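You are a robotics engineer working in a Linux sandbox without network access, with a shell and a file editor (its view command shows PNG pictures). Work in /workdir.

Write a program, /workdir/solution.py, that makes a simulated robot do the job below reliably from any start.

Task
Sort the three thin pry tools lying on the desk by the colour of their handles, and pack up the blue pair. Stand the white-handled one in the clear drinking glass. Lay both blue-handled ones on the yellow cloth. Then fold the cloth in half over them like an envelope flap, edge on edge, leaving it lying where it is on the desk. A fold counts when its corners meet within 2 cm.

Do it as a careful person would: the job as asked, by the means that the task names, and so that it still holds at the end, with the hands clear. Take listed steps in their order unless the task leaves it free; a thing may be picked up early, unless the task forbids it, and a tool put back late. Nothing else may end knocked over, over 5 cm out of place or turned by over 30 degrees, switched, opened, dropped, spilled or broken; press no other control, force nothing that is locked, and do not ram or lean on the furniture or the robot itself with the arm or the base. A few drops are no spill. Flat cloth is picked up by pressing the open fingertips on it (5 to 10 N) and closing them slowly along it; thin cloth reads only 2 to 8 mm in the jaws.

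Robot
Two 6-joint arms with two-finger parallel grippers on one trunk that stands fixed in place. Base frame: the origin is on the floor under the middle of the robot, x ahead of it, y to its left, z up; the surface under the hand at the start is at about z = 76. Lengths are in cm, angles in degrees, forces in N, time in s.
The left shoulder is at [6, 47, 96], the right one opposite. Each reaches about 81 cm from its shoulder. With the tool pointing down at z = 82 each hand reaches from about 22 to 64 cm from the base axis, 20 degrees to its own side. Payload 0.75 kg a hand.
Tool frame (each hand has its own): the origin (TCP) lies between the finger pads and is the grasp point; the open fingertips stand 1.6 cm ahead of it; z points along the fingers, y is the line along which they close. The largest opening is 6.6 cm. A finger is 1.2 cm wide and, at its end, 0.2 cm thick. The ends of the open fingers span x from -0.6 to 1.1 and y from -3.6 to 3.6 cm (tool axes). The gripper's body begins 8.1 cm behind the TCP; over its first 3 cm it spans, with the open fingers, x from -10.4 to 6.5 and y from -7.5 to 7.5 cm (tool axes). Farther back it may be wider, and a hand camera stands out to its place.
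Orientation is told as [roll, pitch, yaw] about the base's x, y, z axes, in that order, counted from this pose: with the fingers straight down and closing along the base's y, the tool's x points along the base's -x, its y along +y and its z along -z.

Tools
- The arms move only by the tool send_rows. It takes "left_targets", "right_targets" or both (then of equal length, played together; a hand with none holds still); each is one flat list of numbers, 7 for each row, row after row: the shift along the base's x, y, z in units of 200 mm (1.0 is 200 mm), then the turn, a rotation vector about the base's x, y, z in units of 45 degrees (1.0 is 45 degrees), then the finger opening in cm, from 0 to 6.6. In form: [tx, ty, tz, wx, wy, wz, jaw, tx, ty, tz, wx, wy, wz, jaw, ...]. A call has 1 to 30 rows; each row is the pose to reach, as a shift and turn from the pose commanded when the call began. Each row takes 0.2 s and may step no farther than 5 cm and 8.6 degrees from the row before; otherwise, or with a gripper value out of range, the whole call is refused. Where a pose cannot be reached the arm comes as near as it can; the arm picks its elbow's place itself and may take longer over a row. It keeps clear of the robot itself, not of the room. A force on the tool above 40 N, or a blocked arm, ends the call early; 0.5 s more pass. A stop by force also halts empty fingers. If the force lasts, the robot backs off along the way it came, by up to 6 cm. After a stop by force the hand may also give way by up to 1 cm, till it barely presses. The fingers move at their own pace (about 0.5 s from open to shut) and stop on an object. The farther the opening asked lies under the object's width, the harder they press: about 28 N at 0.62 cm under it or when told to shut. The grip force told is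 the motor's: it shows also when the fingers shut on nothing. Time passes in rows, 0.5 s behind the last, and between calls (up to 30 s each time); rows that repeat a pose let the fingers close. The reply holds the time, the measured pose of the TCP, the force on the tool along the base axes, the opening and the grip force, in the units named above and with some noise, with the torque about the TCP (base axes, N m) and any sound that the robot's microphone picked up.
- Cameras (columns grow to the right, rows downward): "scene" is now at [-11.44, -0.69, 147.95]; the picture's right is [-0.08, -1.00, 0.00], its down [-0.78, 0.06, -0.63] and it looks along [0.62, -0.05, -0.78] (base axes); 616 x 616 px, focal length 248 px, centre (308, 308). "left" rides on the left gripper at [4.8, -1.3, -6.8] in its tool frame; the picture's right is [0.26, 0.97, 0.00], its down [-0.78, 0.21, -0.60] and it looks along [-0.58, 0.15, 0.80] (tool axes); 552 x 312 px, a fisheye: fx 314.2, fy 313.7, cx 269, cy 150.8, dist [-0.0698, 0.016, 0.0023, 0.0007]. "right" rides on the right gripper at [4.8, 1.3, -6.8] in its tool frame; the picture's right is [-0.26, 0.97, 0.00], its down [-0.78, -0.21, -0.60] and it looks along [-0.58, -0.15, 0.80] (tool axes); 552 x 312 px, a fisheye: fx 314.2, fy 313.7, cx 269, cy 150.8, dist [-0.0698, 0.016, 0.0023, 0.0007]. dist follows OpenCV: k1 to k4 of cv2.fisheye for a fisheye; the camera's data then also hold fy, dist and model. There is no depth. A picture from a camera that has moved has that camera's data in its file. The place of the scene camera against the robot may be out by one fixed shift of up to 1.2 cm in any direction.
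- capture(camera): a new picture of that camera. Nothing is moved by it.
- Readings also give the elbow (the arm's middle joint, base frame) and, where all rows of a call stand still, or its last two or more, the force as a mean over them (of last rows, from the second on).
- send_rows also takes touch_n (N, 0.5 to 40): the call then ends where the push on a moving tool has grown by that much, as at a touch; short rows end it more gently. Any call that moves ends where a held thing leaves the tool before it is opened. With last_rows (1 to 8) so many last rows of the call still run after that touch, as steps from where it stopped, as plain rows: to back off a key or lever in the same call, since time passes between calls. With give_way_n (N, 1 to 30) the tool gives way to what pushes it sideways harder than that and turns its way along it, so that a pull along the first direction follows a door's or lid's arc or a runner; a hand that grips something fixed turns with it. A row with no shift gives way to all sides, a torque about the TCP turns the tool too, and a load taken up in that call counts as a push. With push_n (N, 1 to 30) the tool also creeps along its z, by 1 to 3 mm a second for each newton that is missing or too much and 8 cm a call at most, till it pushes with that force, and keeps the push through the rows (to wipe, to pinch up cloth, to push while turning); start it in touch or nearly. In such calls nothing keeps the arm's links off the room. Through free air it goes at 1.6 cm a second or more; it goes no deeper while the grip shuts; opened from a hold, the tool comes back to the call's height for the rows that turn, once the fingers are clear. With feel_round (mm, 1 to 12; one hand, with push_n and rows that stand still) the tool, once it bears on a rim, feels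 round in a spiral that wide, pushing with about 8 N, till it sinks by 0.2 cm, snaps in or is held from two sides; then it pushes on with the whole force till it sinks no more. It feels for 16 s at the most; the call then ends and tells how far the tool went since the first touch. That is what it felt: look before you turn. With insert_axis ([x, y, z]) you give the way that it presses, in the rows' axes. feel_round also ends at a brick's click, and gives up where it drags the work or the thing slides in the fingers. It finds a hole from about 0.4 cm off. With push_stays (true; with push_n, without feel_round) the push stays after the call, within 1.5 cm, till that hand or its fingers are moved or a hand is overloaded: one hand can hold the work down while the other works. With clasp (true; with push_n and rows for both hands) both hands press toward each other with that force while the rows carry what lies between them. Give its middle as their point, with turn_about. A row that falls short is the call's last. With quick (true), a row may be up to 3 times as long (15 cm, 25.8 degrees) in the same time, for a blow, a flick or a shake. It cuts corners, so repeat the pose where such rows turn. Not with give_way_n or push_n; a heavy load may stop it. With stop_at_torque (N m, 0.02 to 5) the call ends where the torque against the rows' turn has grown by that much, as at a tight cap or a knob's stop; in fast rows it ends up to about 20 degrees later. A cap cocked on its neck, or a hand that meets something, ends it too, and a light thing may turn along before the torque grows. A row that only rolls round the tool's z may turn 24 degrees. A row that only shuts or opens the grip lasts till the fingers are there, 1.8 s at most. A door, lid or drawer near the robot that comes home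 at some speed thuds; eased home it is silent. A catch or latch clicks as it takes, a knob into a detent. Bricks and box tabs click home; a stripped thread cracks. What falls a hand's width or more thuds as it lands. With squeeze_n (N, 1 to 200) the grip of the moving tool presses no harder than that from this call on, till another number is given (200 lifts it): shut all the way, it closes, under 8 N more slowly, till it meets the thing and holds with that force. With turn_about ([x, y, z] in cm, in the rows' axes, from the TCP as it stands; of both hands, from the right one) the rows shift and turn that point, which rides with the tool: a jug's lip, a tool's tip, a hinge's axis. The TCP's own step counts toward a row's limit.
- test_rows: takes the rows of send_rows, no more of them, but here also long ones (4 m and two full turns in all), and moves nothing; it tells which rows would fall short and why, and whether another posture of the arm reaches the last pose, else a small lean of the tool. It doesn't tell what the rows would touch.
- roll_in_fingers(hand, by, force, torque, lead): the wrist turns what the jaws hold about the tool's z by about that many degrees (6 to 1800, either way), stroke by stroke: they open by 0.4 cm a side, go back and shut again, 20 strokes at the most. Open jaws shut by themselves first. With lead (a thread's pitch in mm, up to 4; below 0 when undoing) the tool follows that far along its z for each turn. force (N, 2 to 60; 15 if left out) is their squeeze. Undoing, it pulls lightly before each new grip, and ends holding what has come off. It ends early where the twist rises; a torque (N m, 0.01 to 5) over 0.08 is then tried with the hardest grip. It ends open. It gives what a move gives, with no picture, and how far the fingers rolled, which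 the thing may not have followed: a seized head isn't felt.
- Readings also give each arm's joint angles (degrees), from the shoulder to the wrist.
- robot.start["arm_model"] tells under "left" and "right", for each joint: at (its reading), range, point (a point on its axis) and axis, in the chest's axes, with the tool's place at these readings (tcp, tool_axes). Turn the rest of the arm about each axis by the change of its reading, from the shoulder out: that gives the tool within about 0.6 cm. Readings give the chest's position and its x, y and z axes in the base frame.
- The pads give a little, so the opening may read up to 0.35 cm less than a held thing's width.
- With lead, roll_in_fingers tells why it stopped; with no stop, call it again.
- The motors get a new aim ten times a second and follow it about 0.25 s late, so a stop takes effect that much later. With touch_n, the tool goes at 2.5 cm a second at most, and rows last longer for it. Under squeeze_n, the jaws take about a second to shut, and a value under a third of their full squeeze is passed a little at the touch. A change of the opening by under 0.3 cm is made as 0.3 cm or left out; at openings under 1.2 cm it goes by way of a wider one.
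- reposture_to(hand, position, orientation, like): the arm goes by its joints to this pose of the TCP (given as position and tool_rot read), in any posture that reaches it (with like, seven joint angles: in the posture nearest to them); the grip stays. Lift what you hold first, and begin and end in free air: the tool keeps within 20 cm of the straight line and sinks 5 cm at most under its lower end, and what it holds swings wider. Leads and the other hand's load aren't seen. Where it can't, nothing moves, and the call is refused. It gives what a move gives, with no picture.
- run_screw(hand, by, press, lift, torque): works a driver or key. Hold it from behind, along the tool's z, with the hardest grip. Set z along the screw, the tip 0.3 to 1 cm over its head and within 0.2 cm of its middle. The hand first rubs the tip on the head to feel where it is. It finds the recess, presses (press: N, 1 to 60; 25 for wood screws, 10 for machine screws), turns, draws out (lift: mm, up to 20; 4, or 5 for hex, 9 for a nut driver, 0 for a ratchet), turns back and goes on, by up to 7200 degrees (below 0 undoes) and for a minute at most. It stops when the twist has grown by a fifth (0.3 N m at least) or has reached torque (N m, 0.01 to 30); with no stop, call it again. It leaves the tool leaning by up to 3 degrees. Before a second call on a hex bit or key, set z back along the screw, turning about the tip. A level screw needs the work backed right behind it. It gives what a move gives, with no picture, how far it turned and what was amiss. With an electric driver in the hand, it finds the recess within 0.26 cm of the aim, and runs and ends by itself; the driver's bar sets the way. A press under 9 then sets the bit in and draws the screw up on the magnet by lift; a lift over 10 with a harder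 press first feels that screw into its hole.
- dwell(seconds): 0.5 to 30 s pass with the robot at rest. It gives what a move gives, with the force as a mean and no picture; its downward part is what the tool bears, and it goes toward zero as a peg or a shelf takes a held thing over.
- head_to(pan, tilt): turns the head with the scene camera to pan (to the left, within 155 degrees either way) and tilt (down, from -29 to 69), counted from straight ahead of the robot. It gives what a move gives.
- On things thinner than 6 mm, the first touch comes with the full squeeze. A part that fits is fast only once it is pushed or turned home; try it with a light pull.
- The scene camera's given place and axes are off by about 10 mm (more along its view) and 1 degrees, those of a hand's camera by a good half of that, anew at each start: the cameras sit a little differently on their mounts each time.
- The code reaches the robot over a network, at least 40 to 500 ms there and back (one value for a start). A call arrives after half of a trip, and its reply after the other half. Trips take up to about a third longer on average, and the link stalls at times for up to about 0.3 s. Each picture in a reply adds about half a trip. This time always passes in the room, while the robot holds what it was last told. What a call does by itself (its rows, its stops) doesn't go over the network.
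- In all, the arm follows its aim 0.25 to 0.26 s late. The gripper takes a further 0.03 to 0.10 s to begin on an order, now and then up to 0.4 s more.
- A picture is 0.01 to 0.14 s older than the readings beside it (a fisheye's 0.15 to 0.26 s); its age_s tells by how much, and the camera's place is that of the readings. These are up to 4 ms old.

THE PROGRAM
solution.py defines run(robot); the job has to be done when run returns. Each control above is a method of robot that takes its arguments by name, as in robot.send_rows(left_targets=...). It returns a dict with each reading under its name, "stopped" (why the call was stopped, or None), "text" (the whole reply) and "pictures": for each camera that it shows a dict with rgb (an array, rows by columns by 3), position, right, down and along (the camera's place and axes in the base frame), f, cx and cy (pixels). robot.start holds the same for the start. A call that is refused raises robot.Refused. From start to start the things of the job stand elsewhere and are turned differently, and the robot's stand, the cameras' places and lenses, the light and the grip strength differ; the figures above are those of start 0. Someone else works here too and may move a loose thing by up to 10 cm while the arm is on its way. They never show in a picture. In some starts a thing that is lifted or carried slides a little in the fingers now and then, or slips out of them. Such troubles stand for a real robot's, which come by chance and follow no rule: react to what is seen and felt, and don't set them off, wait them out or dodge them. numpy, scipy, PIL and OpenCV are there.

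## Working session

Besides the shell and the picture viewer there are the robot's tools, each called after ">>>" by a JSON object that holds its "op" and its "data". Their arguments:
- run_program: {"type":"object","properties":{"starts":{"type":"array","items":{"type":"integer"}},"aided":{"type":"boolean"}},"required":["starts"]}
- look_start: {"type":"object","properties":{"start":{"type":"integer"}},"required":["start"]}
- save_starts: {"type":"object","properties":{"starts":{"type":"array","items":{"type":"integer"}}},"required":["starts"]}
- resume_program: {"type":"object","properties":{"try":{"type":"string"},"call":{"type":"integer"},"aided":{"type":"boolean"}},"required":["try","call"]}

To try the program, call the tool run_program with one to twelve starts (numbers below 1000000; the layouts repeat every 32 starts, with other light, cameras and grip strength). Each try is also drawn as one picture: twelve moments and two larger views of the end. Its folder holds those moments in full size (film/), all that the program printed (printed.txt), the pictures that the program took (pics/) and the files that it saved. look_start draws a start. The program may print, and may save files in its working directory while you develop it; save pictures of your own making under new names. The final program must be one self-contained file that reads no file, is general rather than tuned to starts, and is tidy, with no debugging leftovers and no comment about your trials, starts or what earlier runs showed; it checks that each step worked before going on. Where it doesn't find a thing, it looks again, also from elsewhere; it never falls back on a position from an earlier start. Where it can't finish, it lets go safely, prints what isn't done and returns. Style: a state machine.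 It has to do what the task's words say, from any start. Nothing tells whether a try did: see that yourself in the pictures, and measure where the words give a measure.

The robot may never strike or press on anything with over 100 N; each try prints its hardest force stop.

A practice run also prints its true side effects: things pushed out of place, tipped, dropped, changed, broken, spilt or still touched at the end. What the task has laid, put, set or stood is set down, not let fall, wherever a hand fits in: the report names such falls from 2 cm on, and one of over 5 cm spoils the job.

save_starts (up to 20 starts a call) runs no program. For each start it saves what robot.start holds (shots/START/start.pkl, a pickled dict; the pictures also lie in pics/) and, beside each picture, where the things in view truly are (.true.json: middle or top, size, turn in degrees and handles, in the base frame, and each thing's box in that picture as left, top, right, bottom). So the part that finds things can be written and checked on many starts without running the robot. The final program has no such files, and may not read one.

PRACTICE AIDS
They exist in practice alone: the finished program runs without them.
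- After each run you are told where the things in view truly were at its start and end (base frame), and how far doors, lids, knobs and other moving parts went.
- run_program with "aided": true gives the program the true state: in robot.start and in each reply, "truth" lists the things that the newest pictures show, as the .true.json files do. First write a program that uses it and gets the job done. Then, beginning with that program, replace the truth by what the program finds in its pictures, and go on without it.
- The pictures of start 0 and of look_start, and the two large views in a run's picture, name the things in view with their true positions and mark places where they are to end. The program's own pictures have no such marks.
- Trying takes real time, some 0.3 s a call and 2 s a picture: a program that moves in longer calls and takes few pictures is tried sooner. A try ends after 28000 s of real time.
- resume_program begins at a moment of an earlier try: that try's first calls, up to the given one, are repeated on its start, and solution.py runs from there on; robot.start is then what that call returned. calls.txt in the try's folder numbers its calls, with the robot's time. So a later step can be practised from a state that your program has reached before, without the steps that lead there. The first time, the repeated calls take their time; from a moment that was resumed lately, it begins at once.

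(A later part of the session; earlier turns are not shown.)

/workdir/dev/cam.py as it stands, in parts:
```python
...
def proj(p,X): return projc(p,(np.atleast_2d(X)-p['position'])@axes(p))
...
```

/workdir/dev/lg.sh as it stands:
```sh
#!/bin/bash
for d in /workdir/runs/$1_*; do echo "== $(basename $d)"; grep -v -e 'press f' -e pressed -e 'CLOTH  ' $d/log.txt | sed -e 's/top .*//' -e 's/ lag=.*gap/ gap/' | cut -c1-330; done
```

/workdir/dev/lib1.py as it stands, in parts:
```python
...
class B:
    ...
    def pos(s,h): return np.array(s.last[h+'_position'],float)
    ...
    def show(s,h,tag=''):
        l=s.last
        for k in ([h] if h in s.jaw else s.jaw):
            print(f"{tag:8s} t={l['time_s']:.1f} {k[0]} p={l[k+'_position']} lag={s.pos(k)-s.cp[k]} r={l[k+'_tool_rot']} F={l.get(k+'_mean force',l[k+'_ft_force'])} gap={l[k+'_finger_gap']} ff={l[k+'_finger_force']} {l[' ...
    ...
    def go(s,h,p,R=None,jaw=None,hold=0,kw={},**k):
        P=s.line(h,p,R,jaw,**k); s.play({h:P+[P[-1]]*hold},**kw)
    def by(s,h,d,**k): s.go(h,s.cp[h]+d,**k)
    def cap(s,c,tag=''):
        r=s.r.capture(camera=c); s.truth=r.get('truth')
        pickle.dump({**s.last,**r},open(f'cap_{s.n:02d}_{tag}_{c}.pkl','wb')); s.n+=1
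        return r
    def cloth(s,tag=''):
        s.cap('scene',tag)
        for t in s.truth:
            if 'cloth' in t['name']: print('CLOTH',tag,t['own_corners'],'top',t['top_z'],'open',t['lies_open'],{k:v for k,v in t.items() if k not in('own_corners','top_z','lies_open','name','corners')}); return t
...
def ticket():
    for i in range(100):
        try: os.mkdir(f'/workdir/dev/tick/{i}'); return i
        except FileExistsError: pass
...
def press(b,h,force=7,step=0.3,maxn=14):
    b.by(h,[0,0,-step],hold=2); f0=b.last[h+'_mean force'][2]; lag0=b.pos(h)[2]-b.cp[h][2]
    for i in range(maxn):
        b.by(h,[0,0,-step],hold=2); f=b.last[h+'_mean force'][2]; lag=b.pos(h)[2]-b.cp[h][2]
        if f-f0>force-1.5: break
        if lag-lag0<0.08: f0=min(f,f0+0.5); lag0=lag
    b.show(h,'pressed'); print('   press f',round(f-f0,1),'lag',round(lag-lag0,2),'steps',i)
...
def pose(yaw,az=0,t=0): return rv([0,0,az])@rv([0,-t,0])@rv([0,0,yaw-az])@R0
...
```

```bash
cd /workdir; cat > dev/mont2.py <<'EOF'
"montage of scene pictures cropped round the cloth: mont2.py COLS SCALE files"
import sys,json,cv2,numpy as np,os
sys.path.insert(0,'/workdir/dev'); from cam import *
cols=int(sys.argv[1]); sc=float(sys.argv[2]); ims=[]; W,H=int(400*sc),int(300*sc)
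for f in sys.argv[3:]:
    im=cv2.imread(f); st=int(f.split('start')[1].split('/')[0])%32
    if im.shape[0]==616:
        p=json.load(open(f[:-4]+'.json')); p={k:(np.array(v) if isinstance(v,list) else v) for k,v in p.items()}
        c=proj(p,[[46,-55,76]] if st in(11,18) else [[38,0,76]])[0]; s=p['f']/248*85
        M=np.array([[W/(2*s),0,W/2-c[0]*W/(2*s)],[0,W/(2*s),H/2-c[1]*W/(2*s)]]); im=cv2.warpAffine(im,M,(W,H),flags=cv2.INTER_CUBIC)
    else:
        t=cv2.resize(im,(W,int(W*312/552)),interpolation=cv2.INTER_AREA); im=np.zeros((H,W,3),np.uint8); im[:t.shape[0]]=t
    cv2.putText(im,f.split('start')[1].split('/')[0]+':'+os.path.basename(f)[:3],(3,14),0,0.5,(0,0,255),1); ims.append(im)
while len(ims)%cols: ims.append(np.zeros_like(ims[0]))
cv2.imwrite('/workdir/dev/a.png',np.vstack([np.hstack(ims[i:i+cols]) for i in range(0,len(ims),cols)]))
EOF
dev/lg.sh 018; python3 dev/mont2.py 4 0.8 $(for s in 11 43 75 107; do ls runs/018_start$s/pics/*scene.png | tail -n 5 | sed -n '1p;2p;4p;5p'; done)
```

```text
== 018_start107
0 {'g': 45, 'y1': 90, 'H': 12, 'H2': 12, 'z': 78, 'z2': 78.5, 'bow': -2, 's1': 0, 'g2': 0, 'y2': 0}
shut     t=26.2 r p=[44.38, -82.5, 78.13] gap=0.77 ff=9.3 
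there    t=37.0 r p=[25.74, -61.1, 80.01] gap=0.25 ff=33.1 
CLOTH there [[45.0, -39.5, 76.3], [21.3, -61.5, 76.4], [26.2, -61.1, 77.5], [54.4, -65.7, 76.5]] 
CLOTH first [[45.0, -39.5, 76.3], [21.3, -61.5, 76.4], [23.6, -62.2, 79.4], [54.4, -65.7, 76.5]] 
ERR [ 25.46 -11.24] [2.09 1.18] 27.8 3.8
diag -5.040002206987069
shut     t=65.5 r p=[53.32, -63.95, 77.85] gap=0.58 ff=7.0 
there    t=76.3 r p=[44.77, -43.19, 80.34] gap=0.52 ff=5.2 
CLOTH there [[44.7, -39.2, 76.3], [21.3, -61.6, 76.5], [23.0, -60.1, 77.6], [45.0, -44.2, 78.3]] 
CLOTH second [[44.7, -39.2, 76.3], [21.3, -61.6, 76.5], [23.0, -60.1, 77.6], [44.5, -40.9, 78.3]] 
ERR [ 1.09 -1.32] [0.08 2.27] 2.6 2.5
== 018_start11
2 {'g': 20, 'y1': 40, 'H': 12, 'H2': 12, 'z': 78, 'z2': 78.5, 'bow': -2, 's1': 0, 'g2': 25, 'y2': 0}
shut     t=25.0 r p=[43.75, -82.33, 78.1] gap=0.59 ff=4.8 
there    t=35.8 r p=[25.39, -62.53, 80.16] gap=0.31 ff=27.0 
CLOTH there [[44.7, -39.2, 76.3], [21.6, -61.8, 76.4], [25.7, -62.8, 78.3], [55.2, -67.8, 76.5]] 
CLOTH first [[44.7, -39.2, 76.3], [21.6, -61.8, 76.4], [23.6, -65.3, 77.9], [55.3, -67.8, 76.5]] 
ERR [ 28.03 -12.03] [ 3.91 -0.96] 30.5 4.3
diag -28.06618998756977
shut     t=61.0 r p=[54.73, -65.87, 77.91] gap=0.62 ff=7.9 
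there    t=71.8 r p=[45.66, -42.61, 80.18] gap=0.37 ff=27.0 
CLOTH there [[44.3, -38.6, 76.3], [21.7, -61.9, 76.4], [29.0, -67.8, 77.4], [46.2, -43.6, 77.7]] 
CLOTH second [[44.3, -38.7, 76.3], [21.7, -61.9, 76.4], [29.0, -67.8, 77.4], [46.8, -42.3, 78.7]] 
ERR [ 4.33 -0.67] [9.31 1.22] 5.0 9.4
== 018_start43
1 {'g': 45, 'y1': 90, 'H': 12, 'H2': 15, 'z': 78, 'z2': 80, 'bow': -3, 's1': 1, 'g2': 0, 'y2': 0}
shut     t=28.2 r p=[44.47, -82.38, 78.09] gap=0.69 ff=6.9 
there    t=40.3 r p=[26.46, -61.73, 79.9] gap=0.29 ff=32.8 
CLOTH there [[45.0, -39.6, 76.3], [21.4, -61.7, 76.4], [26.7, -61.8, 77.5], [54.8, -67.0, 76.5]] 
CLOTH first [[45.0, -39.6, 76.3], [21.4, -61.8, 76.4], [24.2, -63.1, 79.3], [54.9, -67.0, 76.5]] 
ERR [ 26.68 -11.71] [2.87 1.13] 29.1 4.2
diag -5.796765910711862
shut     t=67.6 r p=[53.89, -65.23, 77.83] gap=0.4 ff=33.1 
there    t=79.5 r p=[44.69, -43.3, 81.76] gap=0.38 ff=33.4 
CLOTH there [[44.7, -39.4, 76.3], [21.4, -61.8, 76.4], [23.7, -60.6, 77.7], [44.9, -44.2, 79.6]] 
CLOTH second [[44.7, -39.3, 76.3], [21.4, -61.8, 76.4], [23.7, -60.6, 77.7], [43.7, -40.6, 78.1]] 
ERR [ 0.25 -1.62] [0.72 2.49] 2.4 2.9
== 018_start75
3 {'g': 45, 'y1': 130, 'H': 12, 'H2': 10, 'z': 78, 'z2': 78.5, 'bow': -1, 's1': 0, 'g2': 0, 'y2': -30}
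shut     t=28.5 r p=[44.47, -82.42, 78.07] gap=0.77 ff=6.1 
there    t=40.3 r p=[25.71, -61.08, 80.06] gap=0.26 ff=30.5 
CLOTH there [[45.0, -39.5, 76.3], [21.5, -61.8, 76.4], [25.7, -61.1, 78.1], [54.5, -67.0, 76.5]] 
CLOTH first [[45.0, -39.5, 76.3], [21.5, -61.8, 76.4], [23.8, -62.6, 79.4], [54.5, -67.0, 76.5]] 
ERR [ 26.48 -12.07] [2.16 1.12] 29.1 3.9
diag -6.713157532879578
shut     t=70.5 r p=[53.32, -65.19, 77.84] gap=0.55 ff=8.5 
there    t=82.6 r p=[44.63, -43.26, 80.34] gap=0.48 ff=6.4 
CLOTH there [[44.1, -38.7, 76.3], [21.6, -62.0, 76.5], [23.2, -61.0, 77.6], [44.5, -44.3, 78.2]] 
CLOTH second [[44.1, -38.7, 76.3], [21.6, -62.0, 76.5], [23.1, -61.0, 77.6], [44.6, -40.7, 78.2]] 
ERR [ 1.79 -1.02] [0.31 1.78] 2.8 2.1
```

View /workdir/dev/a.png

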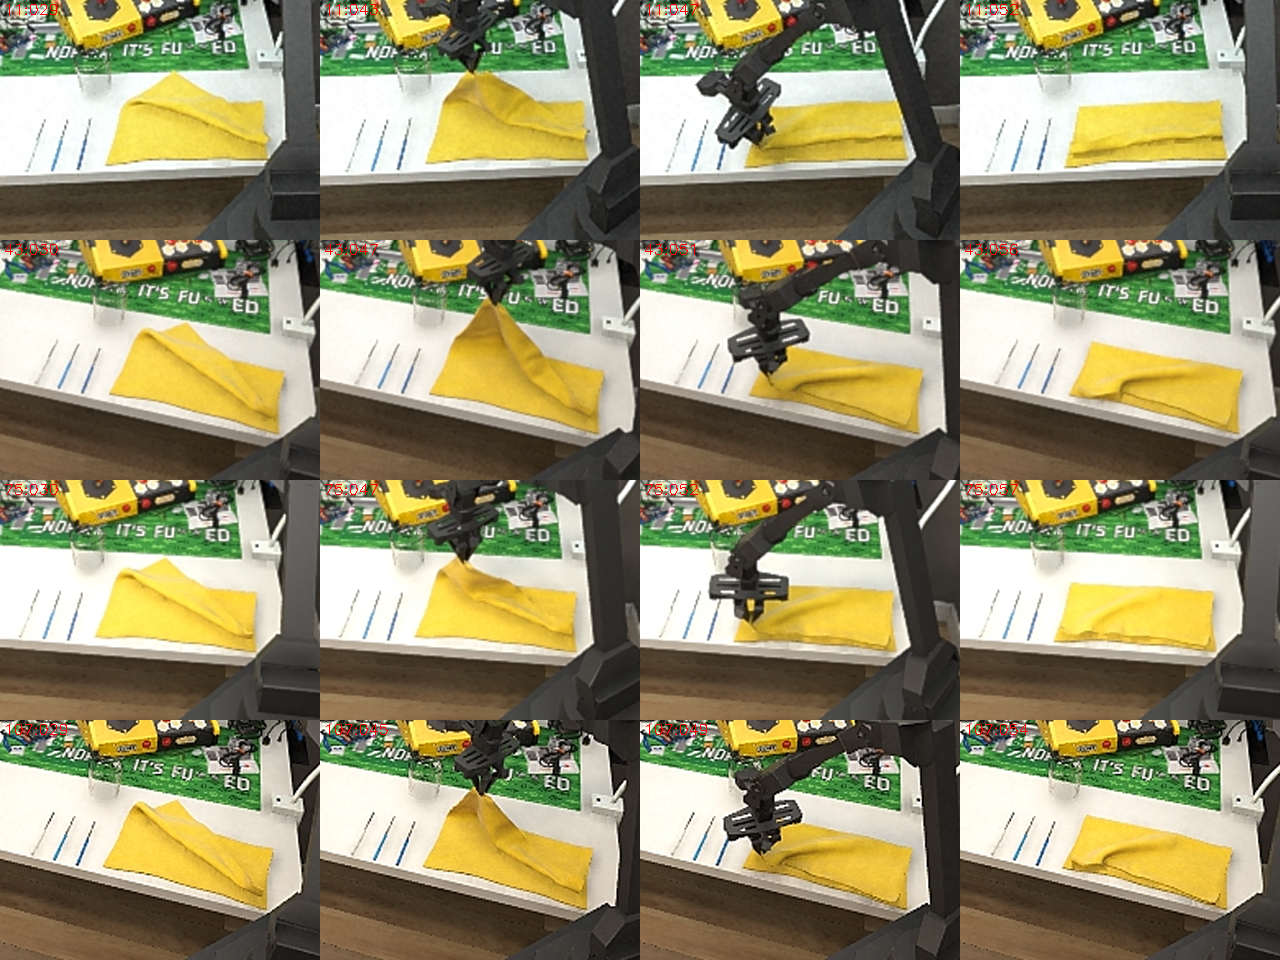

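```bash
cd /workdir; echo ------; cat dev/lib1.py
```

```text
------
import time, pickle, json
import numpy as np, cv2
from scipy.spatial.transform import Rotation as Rot
np.set_printoptions(precision=2, suppress=True, linewidth=200)
R0=np.diag([-1.,1,-1])
def rpy(r,p,y): return Rot.from_euler('xyz',[r,p,y],degrees=True).as_matrix()@R0
def rv(v): return Rot.from_rotvec(np.radians(v)).as_matrix()
def lg(R): return np.degrees(Rot.from_matrix(R).as_rotvec())
class B:
    def __init__(s,robot):
        s.r=robot; s.last=dict(robot.start); s.n=0
        s.jaw={h:min(6.6,s.last[h+'_finger_gap']) for h in ('left','right')}
        s.cp={h:s.pos(h) for h in s.jaw}; s.cR={h:s.rot(h) for h in s.jaw}
    def pos(s,h): return np.array(s.last[h+'_position'],float)
    def rot(s,h): return rpy(*s.last[h+'_tool_rot'])
    def show(s,h,tag=''):
        l=s.last
        for k in ([h] if h in s.jaw else s.jaw):
            print(f"{tag:8s} t={l['time_s']:.1f} {k[0]} p={l[k+'_position']} lag={s.pos(k)-s.cp[k]} r={l[k+'_tool_rot']} F={l.get(k+'_mean force',l[k+'_ft_force'])} gap={l[k+'_finger_gap']} ff={l[k+'_finger_force']} {l['stopped'] or ''}")
    def play(s,paths,**kw):
        N=max(len(p) for p in paths.values())
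        for i in range(0,N,30):
            a={}
            for h,P in paths.items():
                P=(P+[P[-1]]*(N-len(P)))[i:i+30]
                a[h+'_targets']=[float(x) for p,R,j in P for x in np.r_[(p-s.cp[h])/20,lg(R@s.cR[h].T)/45,j]]
                s.cp[h],s.cR[h],s.jaw[h]=P[-1]
            s.last=dict(s.r.send_rows(**a,**kw))
            tx=s.last['text']
            if any(np.linalg.norm(s.pos(h)-s.cp[h])>3 for h in paths): print('TEXT',[(s.pos(h),s.cp[h]) for h in paths],[l for l in tx.split('\n') if not l.startswith(('left','right','chest','head'))])
            if s.last['stopped']:
                print('STOP',s.last['stopped'])
                for h in paths: s.cp[h],s.cR[h]=s.pos(h),s.rot(h)
                break
    def line(s,h,p,R=None,jaw=None,speed=3.,turn=7.,n=None,frm=None):
        p0,Ra,j0=frm or (s.cp[h],s.cR[h],s.jaw[h])
        p=p0 if p is None else np.array(p,float); R=Ra if R is None else R; jaw=j0 if jaw is None else jaw
        w=lg(R@Ra.T)
        n=n or max(1,int(np.ceil(np.linalg.norm(p-p0)/speed)),int(np.ceil(np.linalg.norm(w)/turn)))
        return [(p0+(p-p0)*k/n,rv(w*k/n)@Ra,j0+(jaw-j0)*k/n) for k in range(1,n+1)]
    def go(s,h,p,R=None,jaw=None,hold=0,kw={},**k):
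        P=s.line(h,p,R,jaw,**k); s.play({h:P+[P[-1]]*hold},**kw)
    def by(s,h,d,**k): s.go(h,s.cp[h]+d,**k)
    def cap(s,c,tag=''):
        r=s.r.capture(camera=c); s.truth=r.get('truth')
        pickle.dump({**s.last,**r},open(f'cap_{s.n:02d}_{tag}_{c}.pkl','wb')); s.n+=1
        return r
    def cloth(s,tag=''):
        s.cap('scene',tag)
        for t in s.truth:
            if 'cloth' in t['name']: print('CLOTH',tag,t['own_corners'],'top',t['top_z'],'open',t['lies_open'],{k:v for k,v in t.items() if k not in('own_corners','top_z','lies_open','name','corners')}); return t
import os
def ticket():
    for i in range(100):
        try: os.mkdir(f'/workdir/dev/tick/{i}'); return i
        except FileExistsError: pass
def unit(v): v=np.array(v,float); return v/np.linalg.norm(v)
def lean(az,tilt,spin=0):
    "fingers point toward azimuth az, tilted from vertical; camera on the trailing side"
    return rv([0,0,az])@rpy(0,-tilt,0)@rv([0,0,spin])
def press(b,h,force=7,step=0.3,maxn=14):
    b.by(h,[0,0,-step],hold=2); f0=b.last[h+'_mean force'][2]; lag0=b.pos(h)[2]-b.cp[h][2]
    for i in range(maxn):
        b.by(h,[0,0,-step],hold=2); f=b.last[h+'_mean force'][2]; lag=b.pos(h)[2]-b.cp[h][2]
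        if f-f0>force-1.5: break
        if lag-lag0<0.08: f0=min(f,f0+0.5); lag0=lag
    b.show(h,'pressed'); print('   press f',round(f-f0,1),'lag',round(lag-lag0,2),'steps',i)
def tipdrop(R):
    "height of the TCP over the lowest fingertip point"
    return max(-(R@np.array([x,0,1.6]))[2] for x in (-0.1,0.4))
def pinch(b,h,xy,R,jaw=2.5,force=7,z=76.25):
    tip=R@np.array([0,0,1.6]); p=np.array([xy[0]-tip[0],xy[1]-tip[1],z+tipdrop(R)])
    b.go(h,p+[0,0,7],R,jaw=jaw); b.go(h,p+[0,0,2],speed=1.5)
    e=p-b.pos(h); b.go(h,b.cp[h]+[e[0],e[1],e[2]+0.9],speed=0.5)
    press(b,h,force); b.cap(h,'pressed')
    P=[(b.cp[h],b.cR[h],j) for j in list(np.arange(jaw-0.4,1.19,-0.4))+[0,0,0,0]]; b.play({h:P}); b.show(h,'shut'); b.cap(h,'shut')
def carry(b,h,xy,R,height,zend,over=0,speed=1.0):
    tip=R@np.array([0,0,1.6]); p1=np.array([xy[0]-tip[0],xy[1]-tip[1],zend+tipdrop(R)])
    p0=b.pos(h); Ra=b.cR[h]; w=lg(R@Ra.T); P=[]
    n=int(np.linalg.norm(p1-p0)*1.5/speed)
    for k in range(1,n+1):
        s=k/n; u=0.5*s+0.25*(1-np.cos(np.pi*s))
        P.append((p0+(p1-p0)*u+[0,0,height*np.sin(np.pi*s)**0.8+0.01 if k<n else 0],rv(w*u)@Ra,0))
    for i in range(3):
        b.play({h:P[i*n//3:(i+1)*n//3]}); b.show(h,'carry'); b.cloth('carry')
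    e=p1-b.pos(h); b.go(h,b.cp[h]+e,speed=0.5); b.show(h,'there'); b.cap(h,'there')
def err(t):
    c=np.array(t['own_corners']); print('ERR left',(c[3]-c[0])[:2],'right',(c[2]-c[1])[:2], np.linalg.norm(c[3]-c[0]).round(1),np.linalg.norm(c[2]-c[1]).round(1))

def pose(yaw,az=0,t=0): return rv([0,0,az])@rv([0,-t,0])@rv([0,0,yaw-az])@R0
T=np.array([0,0,1.6])
def arc(b,h,xy,R,height,zend,bow=0,peak=0.5,early=1,n=36):
    p1=np.r_[xy,zend]; p0=b.pos(h)+b.rot(h)@T; Ra=b.cR[h]; w=lg(R@Ra.T); P=[]
    side=unit([-(p1-p0)[1],(p1-p0)[0],0])*-1
    for k in range(1,n+1):
        s=k/n; v=1-abs((s-peak)/(peak if s<peak else 1-peak))**1.6; Rk=rv(w*min(1,s/early))@Ra
        P.append((p0+(p1-p0)*s+[0,0,height*v]+side*bow*v-Rk@T,Rk,0))
    return P
def carry(b,paths):
    for i in range(2):
        b.play({h:P[i*len(P)//2:(i+1)*len(P)//2] for h,P in paths.items()}); b.cap('scene')
        if b.last['stopped']: return
    b.play({h:b.line(h,b.cp[h]+np.clip(P[-1][0]-b.pos(h),-2,2)*[1,1,0],speed=0.5) for h,P in paths.items()})
    for h in paths: b.show(h,'there')
    b.cloth('there')
def letgo(b,hs,jaw=4.5):
    b.play({h:b.line(h,None,jaw=jaw,n=5) for h in hs}); b.play({h:b.line(h,b.cp[h]+[-2,0,8],speed=1.5) for h in hs})
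```

```bash
cd /workdir; cat dev/e12.py; echo ------; cat dev/e13.py; echo -----; cat dev/cam.py dev/mk.sh dev/lg.sh dev/mont2.py dev/quiet.py; ls dev runs runs/018
```

```text
PAR=[dict(g=45,yaw=90,jaw=3.5,t=10,H=13,z=77.5),
     dict(g=60,yaw=120,jaw=3.5,t=10,H=13,z=77.5),
     dict(g=75,yaw=120,jaw=3.5,t=10,H=13,z=77.5),
     dict(g=60,yaw=80,jaw=3.5,t=10,H=13,z=78.5)]
def arc2(b,h,p1,y0,t0,y1,t1,height,n=40):
    p0=b.pos(h)+b.rot(h)@T; P=[]
    l0=t0*np.array([np.cos(np.radians(y0)),np.sin(np.radians(y0))]); l1=np.array([t1,0])
    for k in range(1,n+1):
        s=k/n; v=1-abs(2*s-1)**1.5; l=l0+(l1-l0)*s
        Rk=pose(y0+(y1-y0)*s,np.degrees(np.arctan2(l[1],l[0])),np.linalg.norm(l))
        P.append((p0+(p1-p0)*s+[0,0,height*v]-Rk@T,Rk,0))
    return P
def run(robot):
    k=ticket(); q=PAR[k]; print(k,q)
    b=B(robot); g=q['g']; jaw=q['jaw']
    b.go('left',[25,40,105],rpy(0,0,0))
    c=np.array(b.cloth()['own_corners'])[:,:2]
    u=np.array([np.cos(np.radians(g)),np.sin(np.radians(g))]); o=0.3+u*jaw/2; inner=0.3+u*jaw
    pl=c[3]-o; y0=g-90; d=np.array([np.cos(np.radians(y0)),np.sin(np.radians(y0))])
    t=next(t for t in range(40) if np.linalg.norm(pl-21.6*np.sin(np.radians(t))*d-[6,47])<57.8); print('lean',t)
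    pinch(b,'right',c[2]-o*[1,-1],pose(-y0,-y0,5),jaw)
    b.go('left',[48,10,100],pose(y0,y0,t))
    pinch(b,'left',pl,pose(y0,y0,t),jaw)
    c=np.array(b.cloth('pinched')['own_corners'])[:,:2]
    carry(b,{'right':arc2(b,'right',np.r_[c[1]+inner,q['z']],-y0,5,-y0+q['yaw'],q['t'],q['H']),
             'left':arc2(b,'left',np.r_[c[0]+inner*[1,-1],q['z']],y0,t,y0-q['yaw'],q['t'],q['H'])})
    letgo(b,['left','right'],3); b.go('left',[25,40,105],rpy(0,0,0))
    b.go('right',[25,-35,100],rpy(0,0,0)); t=b.cloth('second'); err(t)
------
PAR=[dict(g=45,y1=90,H=12,H2=12,z=78,z2=78.5,bow=-2,s1=0,g2=0,y2=0),
     dict(g=45,y1=90,H=12,H2=15,z=78,z2=80,bow=-3,s1=1,g2=0,y2=0),
     dict(g=20,y1=40,H=12,H2=12,z=78,z2=78.5,bow=-2,s1=0,g2=25,y2=0),
     dict(g=45,y1=130,H=12,H2=10,z=78,z2=78.5,bow=-1,s1=0,g2=0,y2=-30)]
def arc2(b,h,p1,y0,y1,az,t1,height,bow=0,n=40):
    p0=b.pos(h)+b.rot(h)@T; P=[]; side=unit([-(p1-p0)[1],(p1-p0)[0],0])*-1
    for k in range(1,n+1):
        s=k/n; v=1-abs(2*s-1)**1.6
        Rk=pose(y0+(y1-y0)*s,az,t1*s)
        P.append((p0+(p1-p0)*s+[0,0,height*v]+side*bow*v-Rk@T,Rk,0))
    return P
def ang(v): return np.degrees(np.arctan2(v[1],v[0]))
def dr(a): return np.array([np.cos(np.radians(a)),np.sin(np.radians(a))])
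def run(robot):
    k=ticket(); q=PAR[k]; print(k,q)
    b=B(robot); g=q['g']; jaw=3.5; h='right'
    c=np.array(b.cloth()['own_corners'])[:,:2]; f=ang(c[2]+c[3]-c[0]-c[1]); ex,ey=dr(f),dr(f+90)
    def er(tag):
        c=np.array(b.cloth(tag)['own_corners']); E=np.array([ex,ey]); print('ERR',E@(c[3]-c[0])[:2],E@(c[2]-c[1])[:2],np.linalg.norm(c[3]-c[0]).round(1),np.linalg.norm(c[2]-c[1]).round(1)); return c[:,:2]
    u=dr(g); o=0.3+u*jaw/2; inner=0.3+u*jaw; y0=f+90-g-180
    b.go(h,np.r_[c[2]-8*ex+8*ey,95],pose(f)); b.go(h,None,pose(y0))
    pinch(b,h,c[2]-o[0]*ex+o[1]*ey,pose(y0),jaw)
    carry(b,{h:arc2(b,h,np.r_[c[1]+(inner[0]+q['s1'])*ex+inner[1]*ey,q['z']],y0,y0+q['y1'],f,0,q['H'])}); letgo(b,[h],3)
    b.go(h,np.r_[c[2],100],pose(f)); c=er('first')
    d=ang(c[3]-c[2])-45-q['g2']; print('diag',d-f)
    u=dr(45-q['g2']); inner=0.3+u*jaw; y0=d+90
    pinch(b,h,c[3]-0.42*dr(d+q['g2'])-jaw/2*dr(d),pose(y0),jaw)
    carry(b,{h:arc2(b,h,np.r_[c[0]+inner[0]*ex-inner[1]*ey,q['z2']],y0,f+45+q['g2']+q['y2'],f,10,q['H2'],q['bow'])}); letgo(b,[h],3)
    b.go(h,np.r_[c[1]+30*ex,105],pose(f)); er('second')
-----
import numpy as np, cv2, pickle, json
from scipy.spatial.transform import Rotation as Rot
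from scipy.optimize import least_squares
np.set_printoptions(precision=2, suppress=True, linewidth=200)
R0=np.diag([-1.,1,-1])
def rpy(r,p,y): return Rot.from_euler('xyz',[r,p,y],degrees=True).as_matrix()@R0
def rv(v): return Rot.from_rotvec(np.radians(v)).as_matrix()
def axes(p): return np.array([p['right'],p['down'],p['along']]).T
def projc(p,X):
    X=np.atleast_2d(X)
    if 'dist' in p:
        r=np.hypot(X[:,0],X[:,1])+1e-12; th=np.arctan2(r,X[:,2]); k=p['dist']
        td=th*(1+k[0]*th**2+k[1]*th**4+k[2]*th**6+k[3]*th**8)
        return np.c_[p['f']*td*X[:,0]/r+p['cx'],p['fy']*td*X[:,1]/r+p['cy']]
    return np.c_[p['f']*X[:,0]/X[:,2]+p['cx'],p['f']*X[:,1]/X[:,2]+p['cy']]
def proj(p,X): return projc(p,(np.atleast_2d(X)-p['position'])@axes(p))
def rays_cam(p,uv):
    uv=np.atleast_2d(uv).astype(float)
    x=(uv[:,0]-p['cx'])/p['f']; y=(uv[:,1]-p['cy'])/p.get('fy',p['f'])
    if 'dist' not in p:
        v=np.c_[x,y,np.ones(len(x))]; return v/np.linalg.norm(v,axis=1)[:,None]
    td=np.hypot(x,y)+1e-12; th=td.copy(); k=p['dist']
    for _ in range(8): th=td/(1+k[0]*th**2+k[1]*th**4+k[2]*th**6+k[3]*th**8)
    return np.c_[np.sin(th)*x/td,np.sin(th)*y/td,np.cos(th)]
#!/bin/bash
cd /workdir; rm -rf dev/tick; mkdir -m 777 dev/tick; cat dev/lib1.py dev/$1.py dev/quiet.py > solution.py
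#!/bin/bash
for d in /workdir/runs/$1_*; do echo "== $(basename $d)"; grep -v -e 'press f' -e pressed -e 'CLOTH  ' $d/log.txt | sed -e 's/top .*//' -e 's/ lag=.*gap/ gap/' | cut -c1-330; done
"montage of scene pictures cropped round the cloth: mont2.py COLS SCALE files"
import sys,json,cv2,numpy as np,os
sys.path.insert(0,'/workdir/dev'); from cam import *
cols=int(sys.argv[1]); sc=float(sys.argv[2]); ims=[]; W,H=int(400*sc),int(300*sc)
for f in sys.argv[3:]:
    im=cv2.imread(f); st=int(f.split('start')[1].split('/')[0])%32
    if im.shape[0]==616:
        p=json.load(open(f[:-4]+'.json')); p={k:(np.array(v) if isinstance(v,list) else v) for k,v in p.items()}
        c=proj(p,[[46,-55,76]] if st in(11,18) else [[38,0,76]])[0]; s=p['f']/248*85
        M=np.array([[W/(2*s),0,W/2-c[0]*W/(2*s)],[0,W/(2*s),H/2-c[1]*W/(2*s)]]); im=cv2.warpAffine(im,M,(W,H),flags=cv2.INTER_CUBIC)
    else:
        t=cv2.resize(im,(W,int(W*312/552)),interpolation=cv2.INTER_AREA); im=np.zeros((H,W,3),np.uint8); im[:t.shape[0]]=t
    cv2.putText(im,f.split('start')[1].split('/')[0]+':'+os.path.basename(f)[:3],(3,14),0,0.5,(0,0,255),1); ims.append(im)
while len(ims)%cols: ims.append(np.zeros_like(ims[0]))
cv2.imwrite('/workdir/dev/a.png',np.vstack([np.hstack(ims[i:i+cols]) for i in range(0,len(ims),cols)]))

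_run=run
def run(robot):
    import sys
    with open('log.txt','w') as f:
        o=sys.stdout; sys.stdout=f
        try: _run(robot)
        finally: sys.stdout=o
dev:
a.png
cam.py
e1.py
e10.py
e11.py
e12.py
e13.py
e2.py
e3.py
e4.py
e5.py
e6.py
e7.py
e8.py
e9.py
lg.sh
lib0.py
lib1.py
m0.png
m1.png
m2.png
mk.sh
mont.py
mont2.py
quiet.py
summ.py
t1.py
t2.py
tick

runs:
003_start11
004_start0
005_start0
006_start0
007_start0
007_start32
007_start64
008_start0
008_start32
008_start64
009_start0
009_start32
009_start64
010_start0
010_start32
010_start64
010_start96
011_start0
011_start3
012_start0
012_start32
012_start64
012_start96
013_start0
013_start128
013_start160
013_start32
013_start64
013_start96
014_start0
014_start32
014_start64
014_start96
015_start0
015_start32
015_start64
015_start96
016_start0
016_start128
016_start32
016_start64
016_start96
017_start1
017_start33
017_start65
017_start97
018_start107
018_start11
018_start43
018_start75ls: cannot access 'runs/018': No such file or directory
```

View /workdir/start0/pics/000_scene.png

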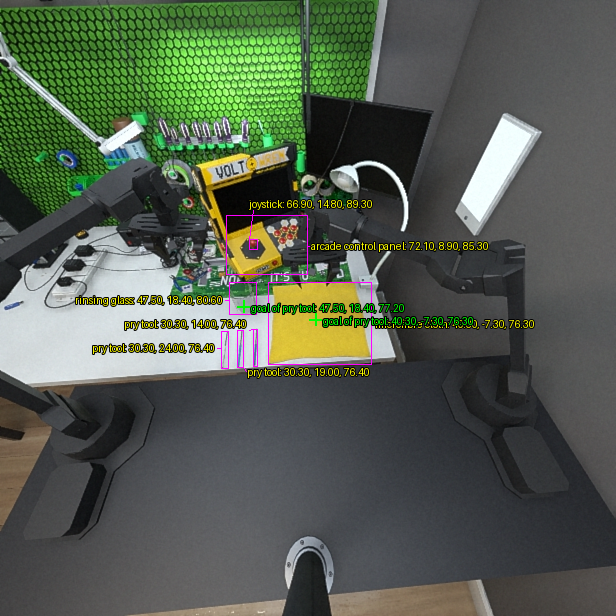

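```bash
cd /workdir; cat shots/0/pics/000_scene.true.json | head -150; cat shots/0/pics/000_scene.json; ls runs/017_start33 runs/017_start33/pics; cat runs/017_start33/calls.txt | tail -30
```

```text
{"time_s": 0.0, "things": [{"name": "pry tool", "centre": [30.3, 24.0, 76.4], "size": [0.7, 0.7, 13.5], "yaw": -90.0, "tilt": 90, "foot_top_z": [76.0, 76.7], "box": [221, 331, 228, 368]}, {"name": "beaker", "top": [47.5, 18.4, 77.2], "size": [4.9, 4.9], "yaw": -120.0}, {"name": "pry tool", "centre": [30.3, 19.0, 76.4], "size": [0.7, 0.7, 13.5], "yaw": -90.0, "tilt": 90, "foot_top_z": [76.0, 76.7], "box": [237, 330, 243, 367]}, {"name": "microfibre cloth", "centre": [40.3, -7.3, 76.3], "corners": [[55.8, -23.5, 76.5], [56.0, 8.7, 76.7], [23.8, 9.7, 76.3], [23.5, -22.7, 76.4]], "top_z": 76.8, "own_corners": [[23.8, 9.7, 76.3], [23.5, -22.7, 76.4], [55.8, -23.5, 76.5], [56.0, 8.7, 76.7]], "lies_open": 1.0, "box": [268, 282, 371, 364]}, {"name": "pry tool", "centre": [30.3, 14.0, 76.4], "size": [0.7, 0.7, 13.5], "yaw": -90.0, "tilt": 90, "foot_top_z": [76.0, 76.7], "box": [253, 329, 257, 366]}, {"name": "right desk area", "top": [40.2, -7.2, 76.0], "size": [35.0, 34.2], "yaw": -90.0}, {"name": "rinsing glass", "centre": [47.5, 18.4, 80.6], "size": [8.0, 7.8, 9.2], "yaw": -120.0, "tilt": 0, "foot_top_z": [76.0, 85.2], "box": [229, 282, 256, 314]}, {"name": "task lamp switch", "centre": [54.6, -26.2, 78.8], "handles": [[54.6, -26.2, 78.9]], "moves": "slides", "axis": [1.0, 0.0, 0.0], "now": 0.0, "shut_open": [0.0, 0.7]}, {"name": "joystick", "centre": [66.9, 14.8, 89.3], "handles": [[66.6, 14.6, 90.0]], "moves": "turns", "axis": [-0.5, 0.87, 0.0], "pivot": [68.6, 15.8, 84.9], "now": -0.0, "shut_open": [0.0, -12.0], "box": [249, 239, 257, 249]}, {"name": "coin button", "centre":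 [67.9, 27.0, 87.5], "handles": [[67.7, 27.3, 87.5]], "moves": "slides", "axis": [0.5, -0.87, 0.0], "now": -0.0, "shut_open": [0.0, 0.3]}, {"name": "start button", "centre": [64.6, 7.4, 81.1], "handles": [[64.3, 7.2, 81.1]], "moves": "slides", "axis": [0.87, 0.5, 0.0], "now": -0.0, "shut_open": [0.0, 0.3]}, {"name": "select button", "centre": [67.5, 2.4, 81.1], "handles": [[67.2, 2.3, 81.1]], "moves": "slides", "axis": [0.87, 0.5, 0.0], "now": -0.0, "shut_open": [0.0, 0.3]}, {"name": "b button", "centre": [72.7, 3.9, 85.8], "handles": [[72.6, 3.8, 86.1]], "moves": "slides", "axis": [0.35, 0.2, -0.91], "now": -0.0, "shut_open": [0.0, 0.3]}, {"name": "arcade control panel", "centre": [72.1, 8.9, 85.3], "moves": "turns", "axis": [0.5, -0.87, 0.0], "pivot": [66.6, 4.9, 82.1], "now": -0.0, "shut_open": [0.0, 75.0], "box": [226, 215, 307, 274]}, {"name": "screen link lead", "centre": [78.6, 31.4, 98.8], "corners": [[78.4, 33.3, 98.7], [78.3, 33.4, 97.9], [77.6, 28.6, 94.0], [78.3, 29.0, 94.0]], "top_z": 104.0}, {"name": "a button", "centre": [74.9, 0.8, 86.0], "handles": [[74.8, 0.7, 86.3]], "moves": "slides", "axis": [0.35, 0.2, -0.91], "now": -0.0, "shut_open": [0.0, 0.3]}]}{"position": [-11.44, -0.69, 147.95], "right": [-0.0754, -0.9972, 0.0], "down": [-0.777, 0.0588, -0.6268], "along": [0.625, -0.0473, -0.7792], "f": 248.5, "cx": 308.0, "cy": 308.0, "age_s": 0.025}runs/017_start33:
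calls.txt
cap_00__scene.pkl
cap_01_pressed_right.pkl
cap_02_shut_right.pkl
cap_03_pressed_left.pkl
cap_04_shut_left.pkl
cap_05_pinched_scene.pkl
cap_06__scene.pkl
cap_07__scene.pkl
cap_08_there_scene.pkl
cap_09_second_scene.pkl
film
film.png
log.txt
pics
printed.txt
solution.py

runs/017_start33/pics:
000_left.json
000_left.png
000_right.json
000_right.png
000_scene.json
000_scene.png
002_scene.json
002_scene.png
011_right.json
011_right.png
014_right.json
014_right.png
025_left.json
025_left.png
028_left.json
028_left.png
029_scene.json
029_scene.png
031_scene.json
031_scene.png
033_scene.json
033_scene.png
035_scene.json
035_scene.png
042_scene.json
042_scene.png
6 9.1 s send_rows
7 10.3 s send_rows
8 11.5 s send_rows
9 12.6 s send_rows
10 12.7 s capture
11 16.1 s send_rows
12 16.2 s capture
13 19.4 s send_rows
14 21.3 s send_rows
15 22.7 s send_rows
16 23.9 s send_rows
17 25.0 s send_rows
18 26.2 s send_rows
19 27.4 s send_rows
20 28.5 s send_rows
21 28.6 s capture
22 36.0 s send_rows
23 36.0 s capture
24 36.1 s capture
25 40.7 s send_rows
26 40.8 s capture
27 45.4 s send_rows
28 45.5 s capture
29 46.3 s send_rows
30 46.3 s capture
31 53.8 s send_rows
32 55.5 s send_rows
33 60.1 s send_rows
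34 64.7 s send_rows
35 64.7 s capture
```

```bash
cd /workdir; cat > dev/e14.py <<'EOF'
def slide(b,h,xy,d,force,yaw=0,jaw=0):
    R=pose(yaw); p=np.r_[xy,78.2]
    b.go(h,p+[0,0,6],R,jaw=jaw); b.go(h,p+[0,0,2],speed=1.5)
    e=p-b.pos(h); b.go(h,b.cp[h]+[e[0],e[1],e[2]+0.9],speed=0.5)
    press(b,h,force,step=0.2)
    p0=b.pos(h); b.by(h,np.r_[d,0],speed=0.3,hold=2); b.show(h,'slid'); print('moved',b.pos(h)-p0)
    b.cap(h,'slid'); b.by(h,[0,0,8],speed=1.5)
def run(robot):
    b=B(robot); h='right'
    c=np.array(b.cloth()['own_corners'])
    for force,d,cn,off in [(3,[0,-2.5],2,[2.5,2.5]),(7,[-2.5,0],2,[2.5,2.5]),(3,[2.5,0],3,[2.5,-2.5]),(7,[0,2.5],3,[2.5,-2.5])]:
        slide(b,h,c[cn,:2]+off,d,force)
        b.go(h,[30,-5,100])
        c2=np.array(b.cloth()['own_corners']); print('DELTA',force,d,(c2-c).round(1).tolist()); c=c2
EOF
dev/mk.sh e14
```

```text
(no output)
```

>>> {"op": "resume_program", "data": {"try": "017_start33", "call": 35, "aided": true}}

```text
start 33: the program ran to its end; ended at 140 s after 58 calls; force stops 0; side effects: none; picture: runs/019_start33/film.png
truly, at the start (base frame, cm): pry tool middle [30.3, 24.0, 76.4], turned -90.0 degrees; beaker top [46.5, 26.8, 77.2], turned 30.0 degrees; pry tool middle [30.3, 19.0, 76.4], turned -90.0 degrees; microfibre cloth middle [40.3, -7.3, 76.3], its own corners [[23.8, 9.7, 76.3], [23.5, -22.7, 76.4], [55.8, -23.5, 76.5], [56.0, 8.8, 76.7]], 100% lying open; pry tool middle [30.3, 14.0, 76.4], turned -90.0 degrees; right desk area top [40.2, -7.2, 76.0], turned -90.0 degrees; rinsing glass middle [46.5, 26.8, 80.6], turned 30.0 degrees; joystick middle [66.9, 14.8, 89.3], turned to -0.0 degrees (shut 0.0, open -12.0); coin button middle [67.9, 27.0, 87.5], slid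 to -0.0 (shut 0.0, open 0.3); task lamp switch middle [54.6, -26.2, 78.8], slid to 0.0 (shut 0.0, open 0.7); start button middle [64.6, 7.4, 81.1], slid to -0.0 (shut 0.0, open 0.3)
truly, at the end (base frame, cm): pry tool middle [30.3, 24.0, 76.4], turned -90.0 degrees; beaker top [46.5, 26.8, 77.2], turned 30.0 degrees; pry tool middle [30.3, 19.0, 76.4], turned -90.0 degrees; microfibre cloth middle [28.8, -9.0, 76.4], its own corners [[25.9, 8.7, 76.3], [21.4, -22.7, 73.5], [20.3, -23.0, 71.3], [22.4, 7.9, 76.0]], 52% lying open; pry tool middle [30.3, 14.0, 76.4], turned -90.0 degrees; right desk area top [40.2, -7.2, 76.0], turned -90.0 degrees; rinsing glass middle [46.5, 26.8, 80.6], turned 30.0 degrees; task lamp switch middle [54.6, -26.2, 78.8], slid to 0.0 (shut 0.0, open 0.7); joystick middle [66.9, 14.8, 89.3], turned to -0.0 degrees (shut 0.0, open -12.0)
truly, parts that move: joystick turns from 0 (shut) to -12 (open) degrees: -0 at the start, -0 to -0 on the way, -0 at the end; coin button slides from 0 (shut) to 3 (open) mm: -0 at the start, -0 to -0 on the way, -0 at the end; task lamp switch slides from 0 (shut) to 7 (open) mm: 0 at the start, 0 to 0 on the way, 0 at the end; start button slides from 0 (shut) to 3 (open) mm: -0 at the start, -0 to -0 on the way, -0 at the end; select button slides from 0 (shut) to 3 (open) mm: -0 at the start, -0 to -0 on the way, -0 at the end; r button slides from 0 (shut) to 3 (open) mm: -0 at the start, -0 to -0 on the way, -0 at the end; a button slides from 0 (shut) to 3 (open) mm: -0 at the start, -0 to -0 on the way, -0 at the end; b button slides from 0 (shut) to 3 (open) mm: -0 at the start, -0 to -0 on the way, -0 at the end
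```

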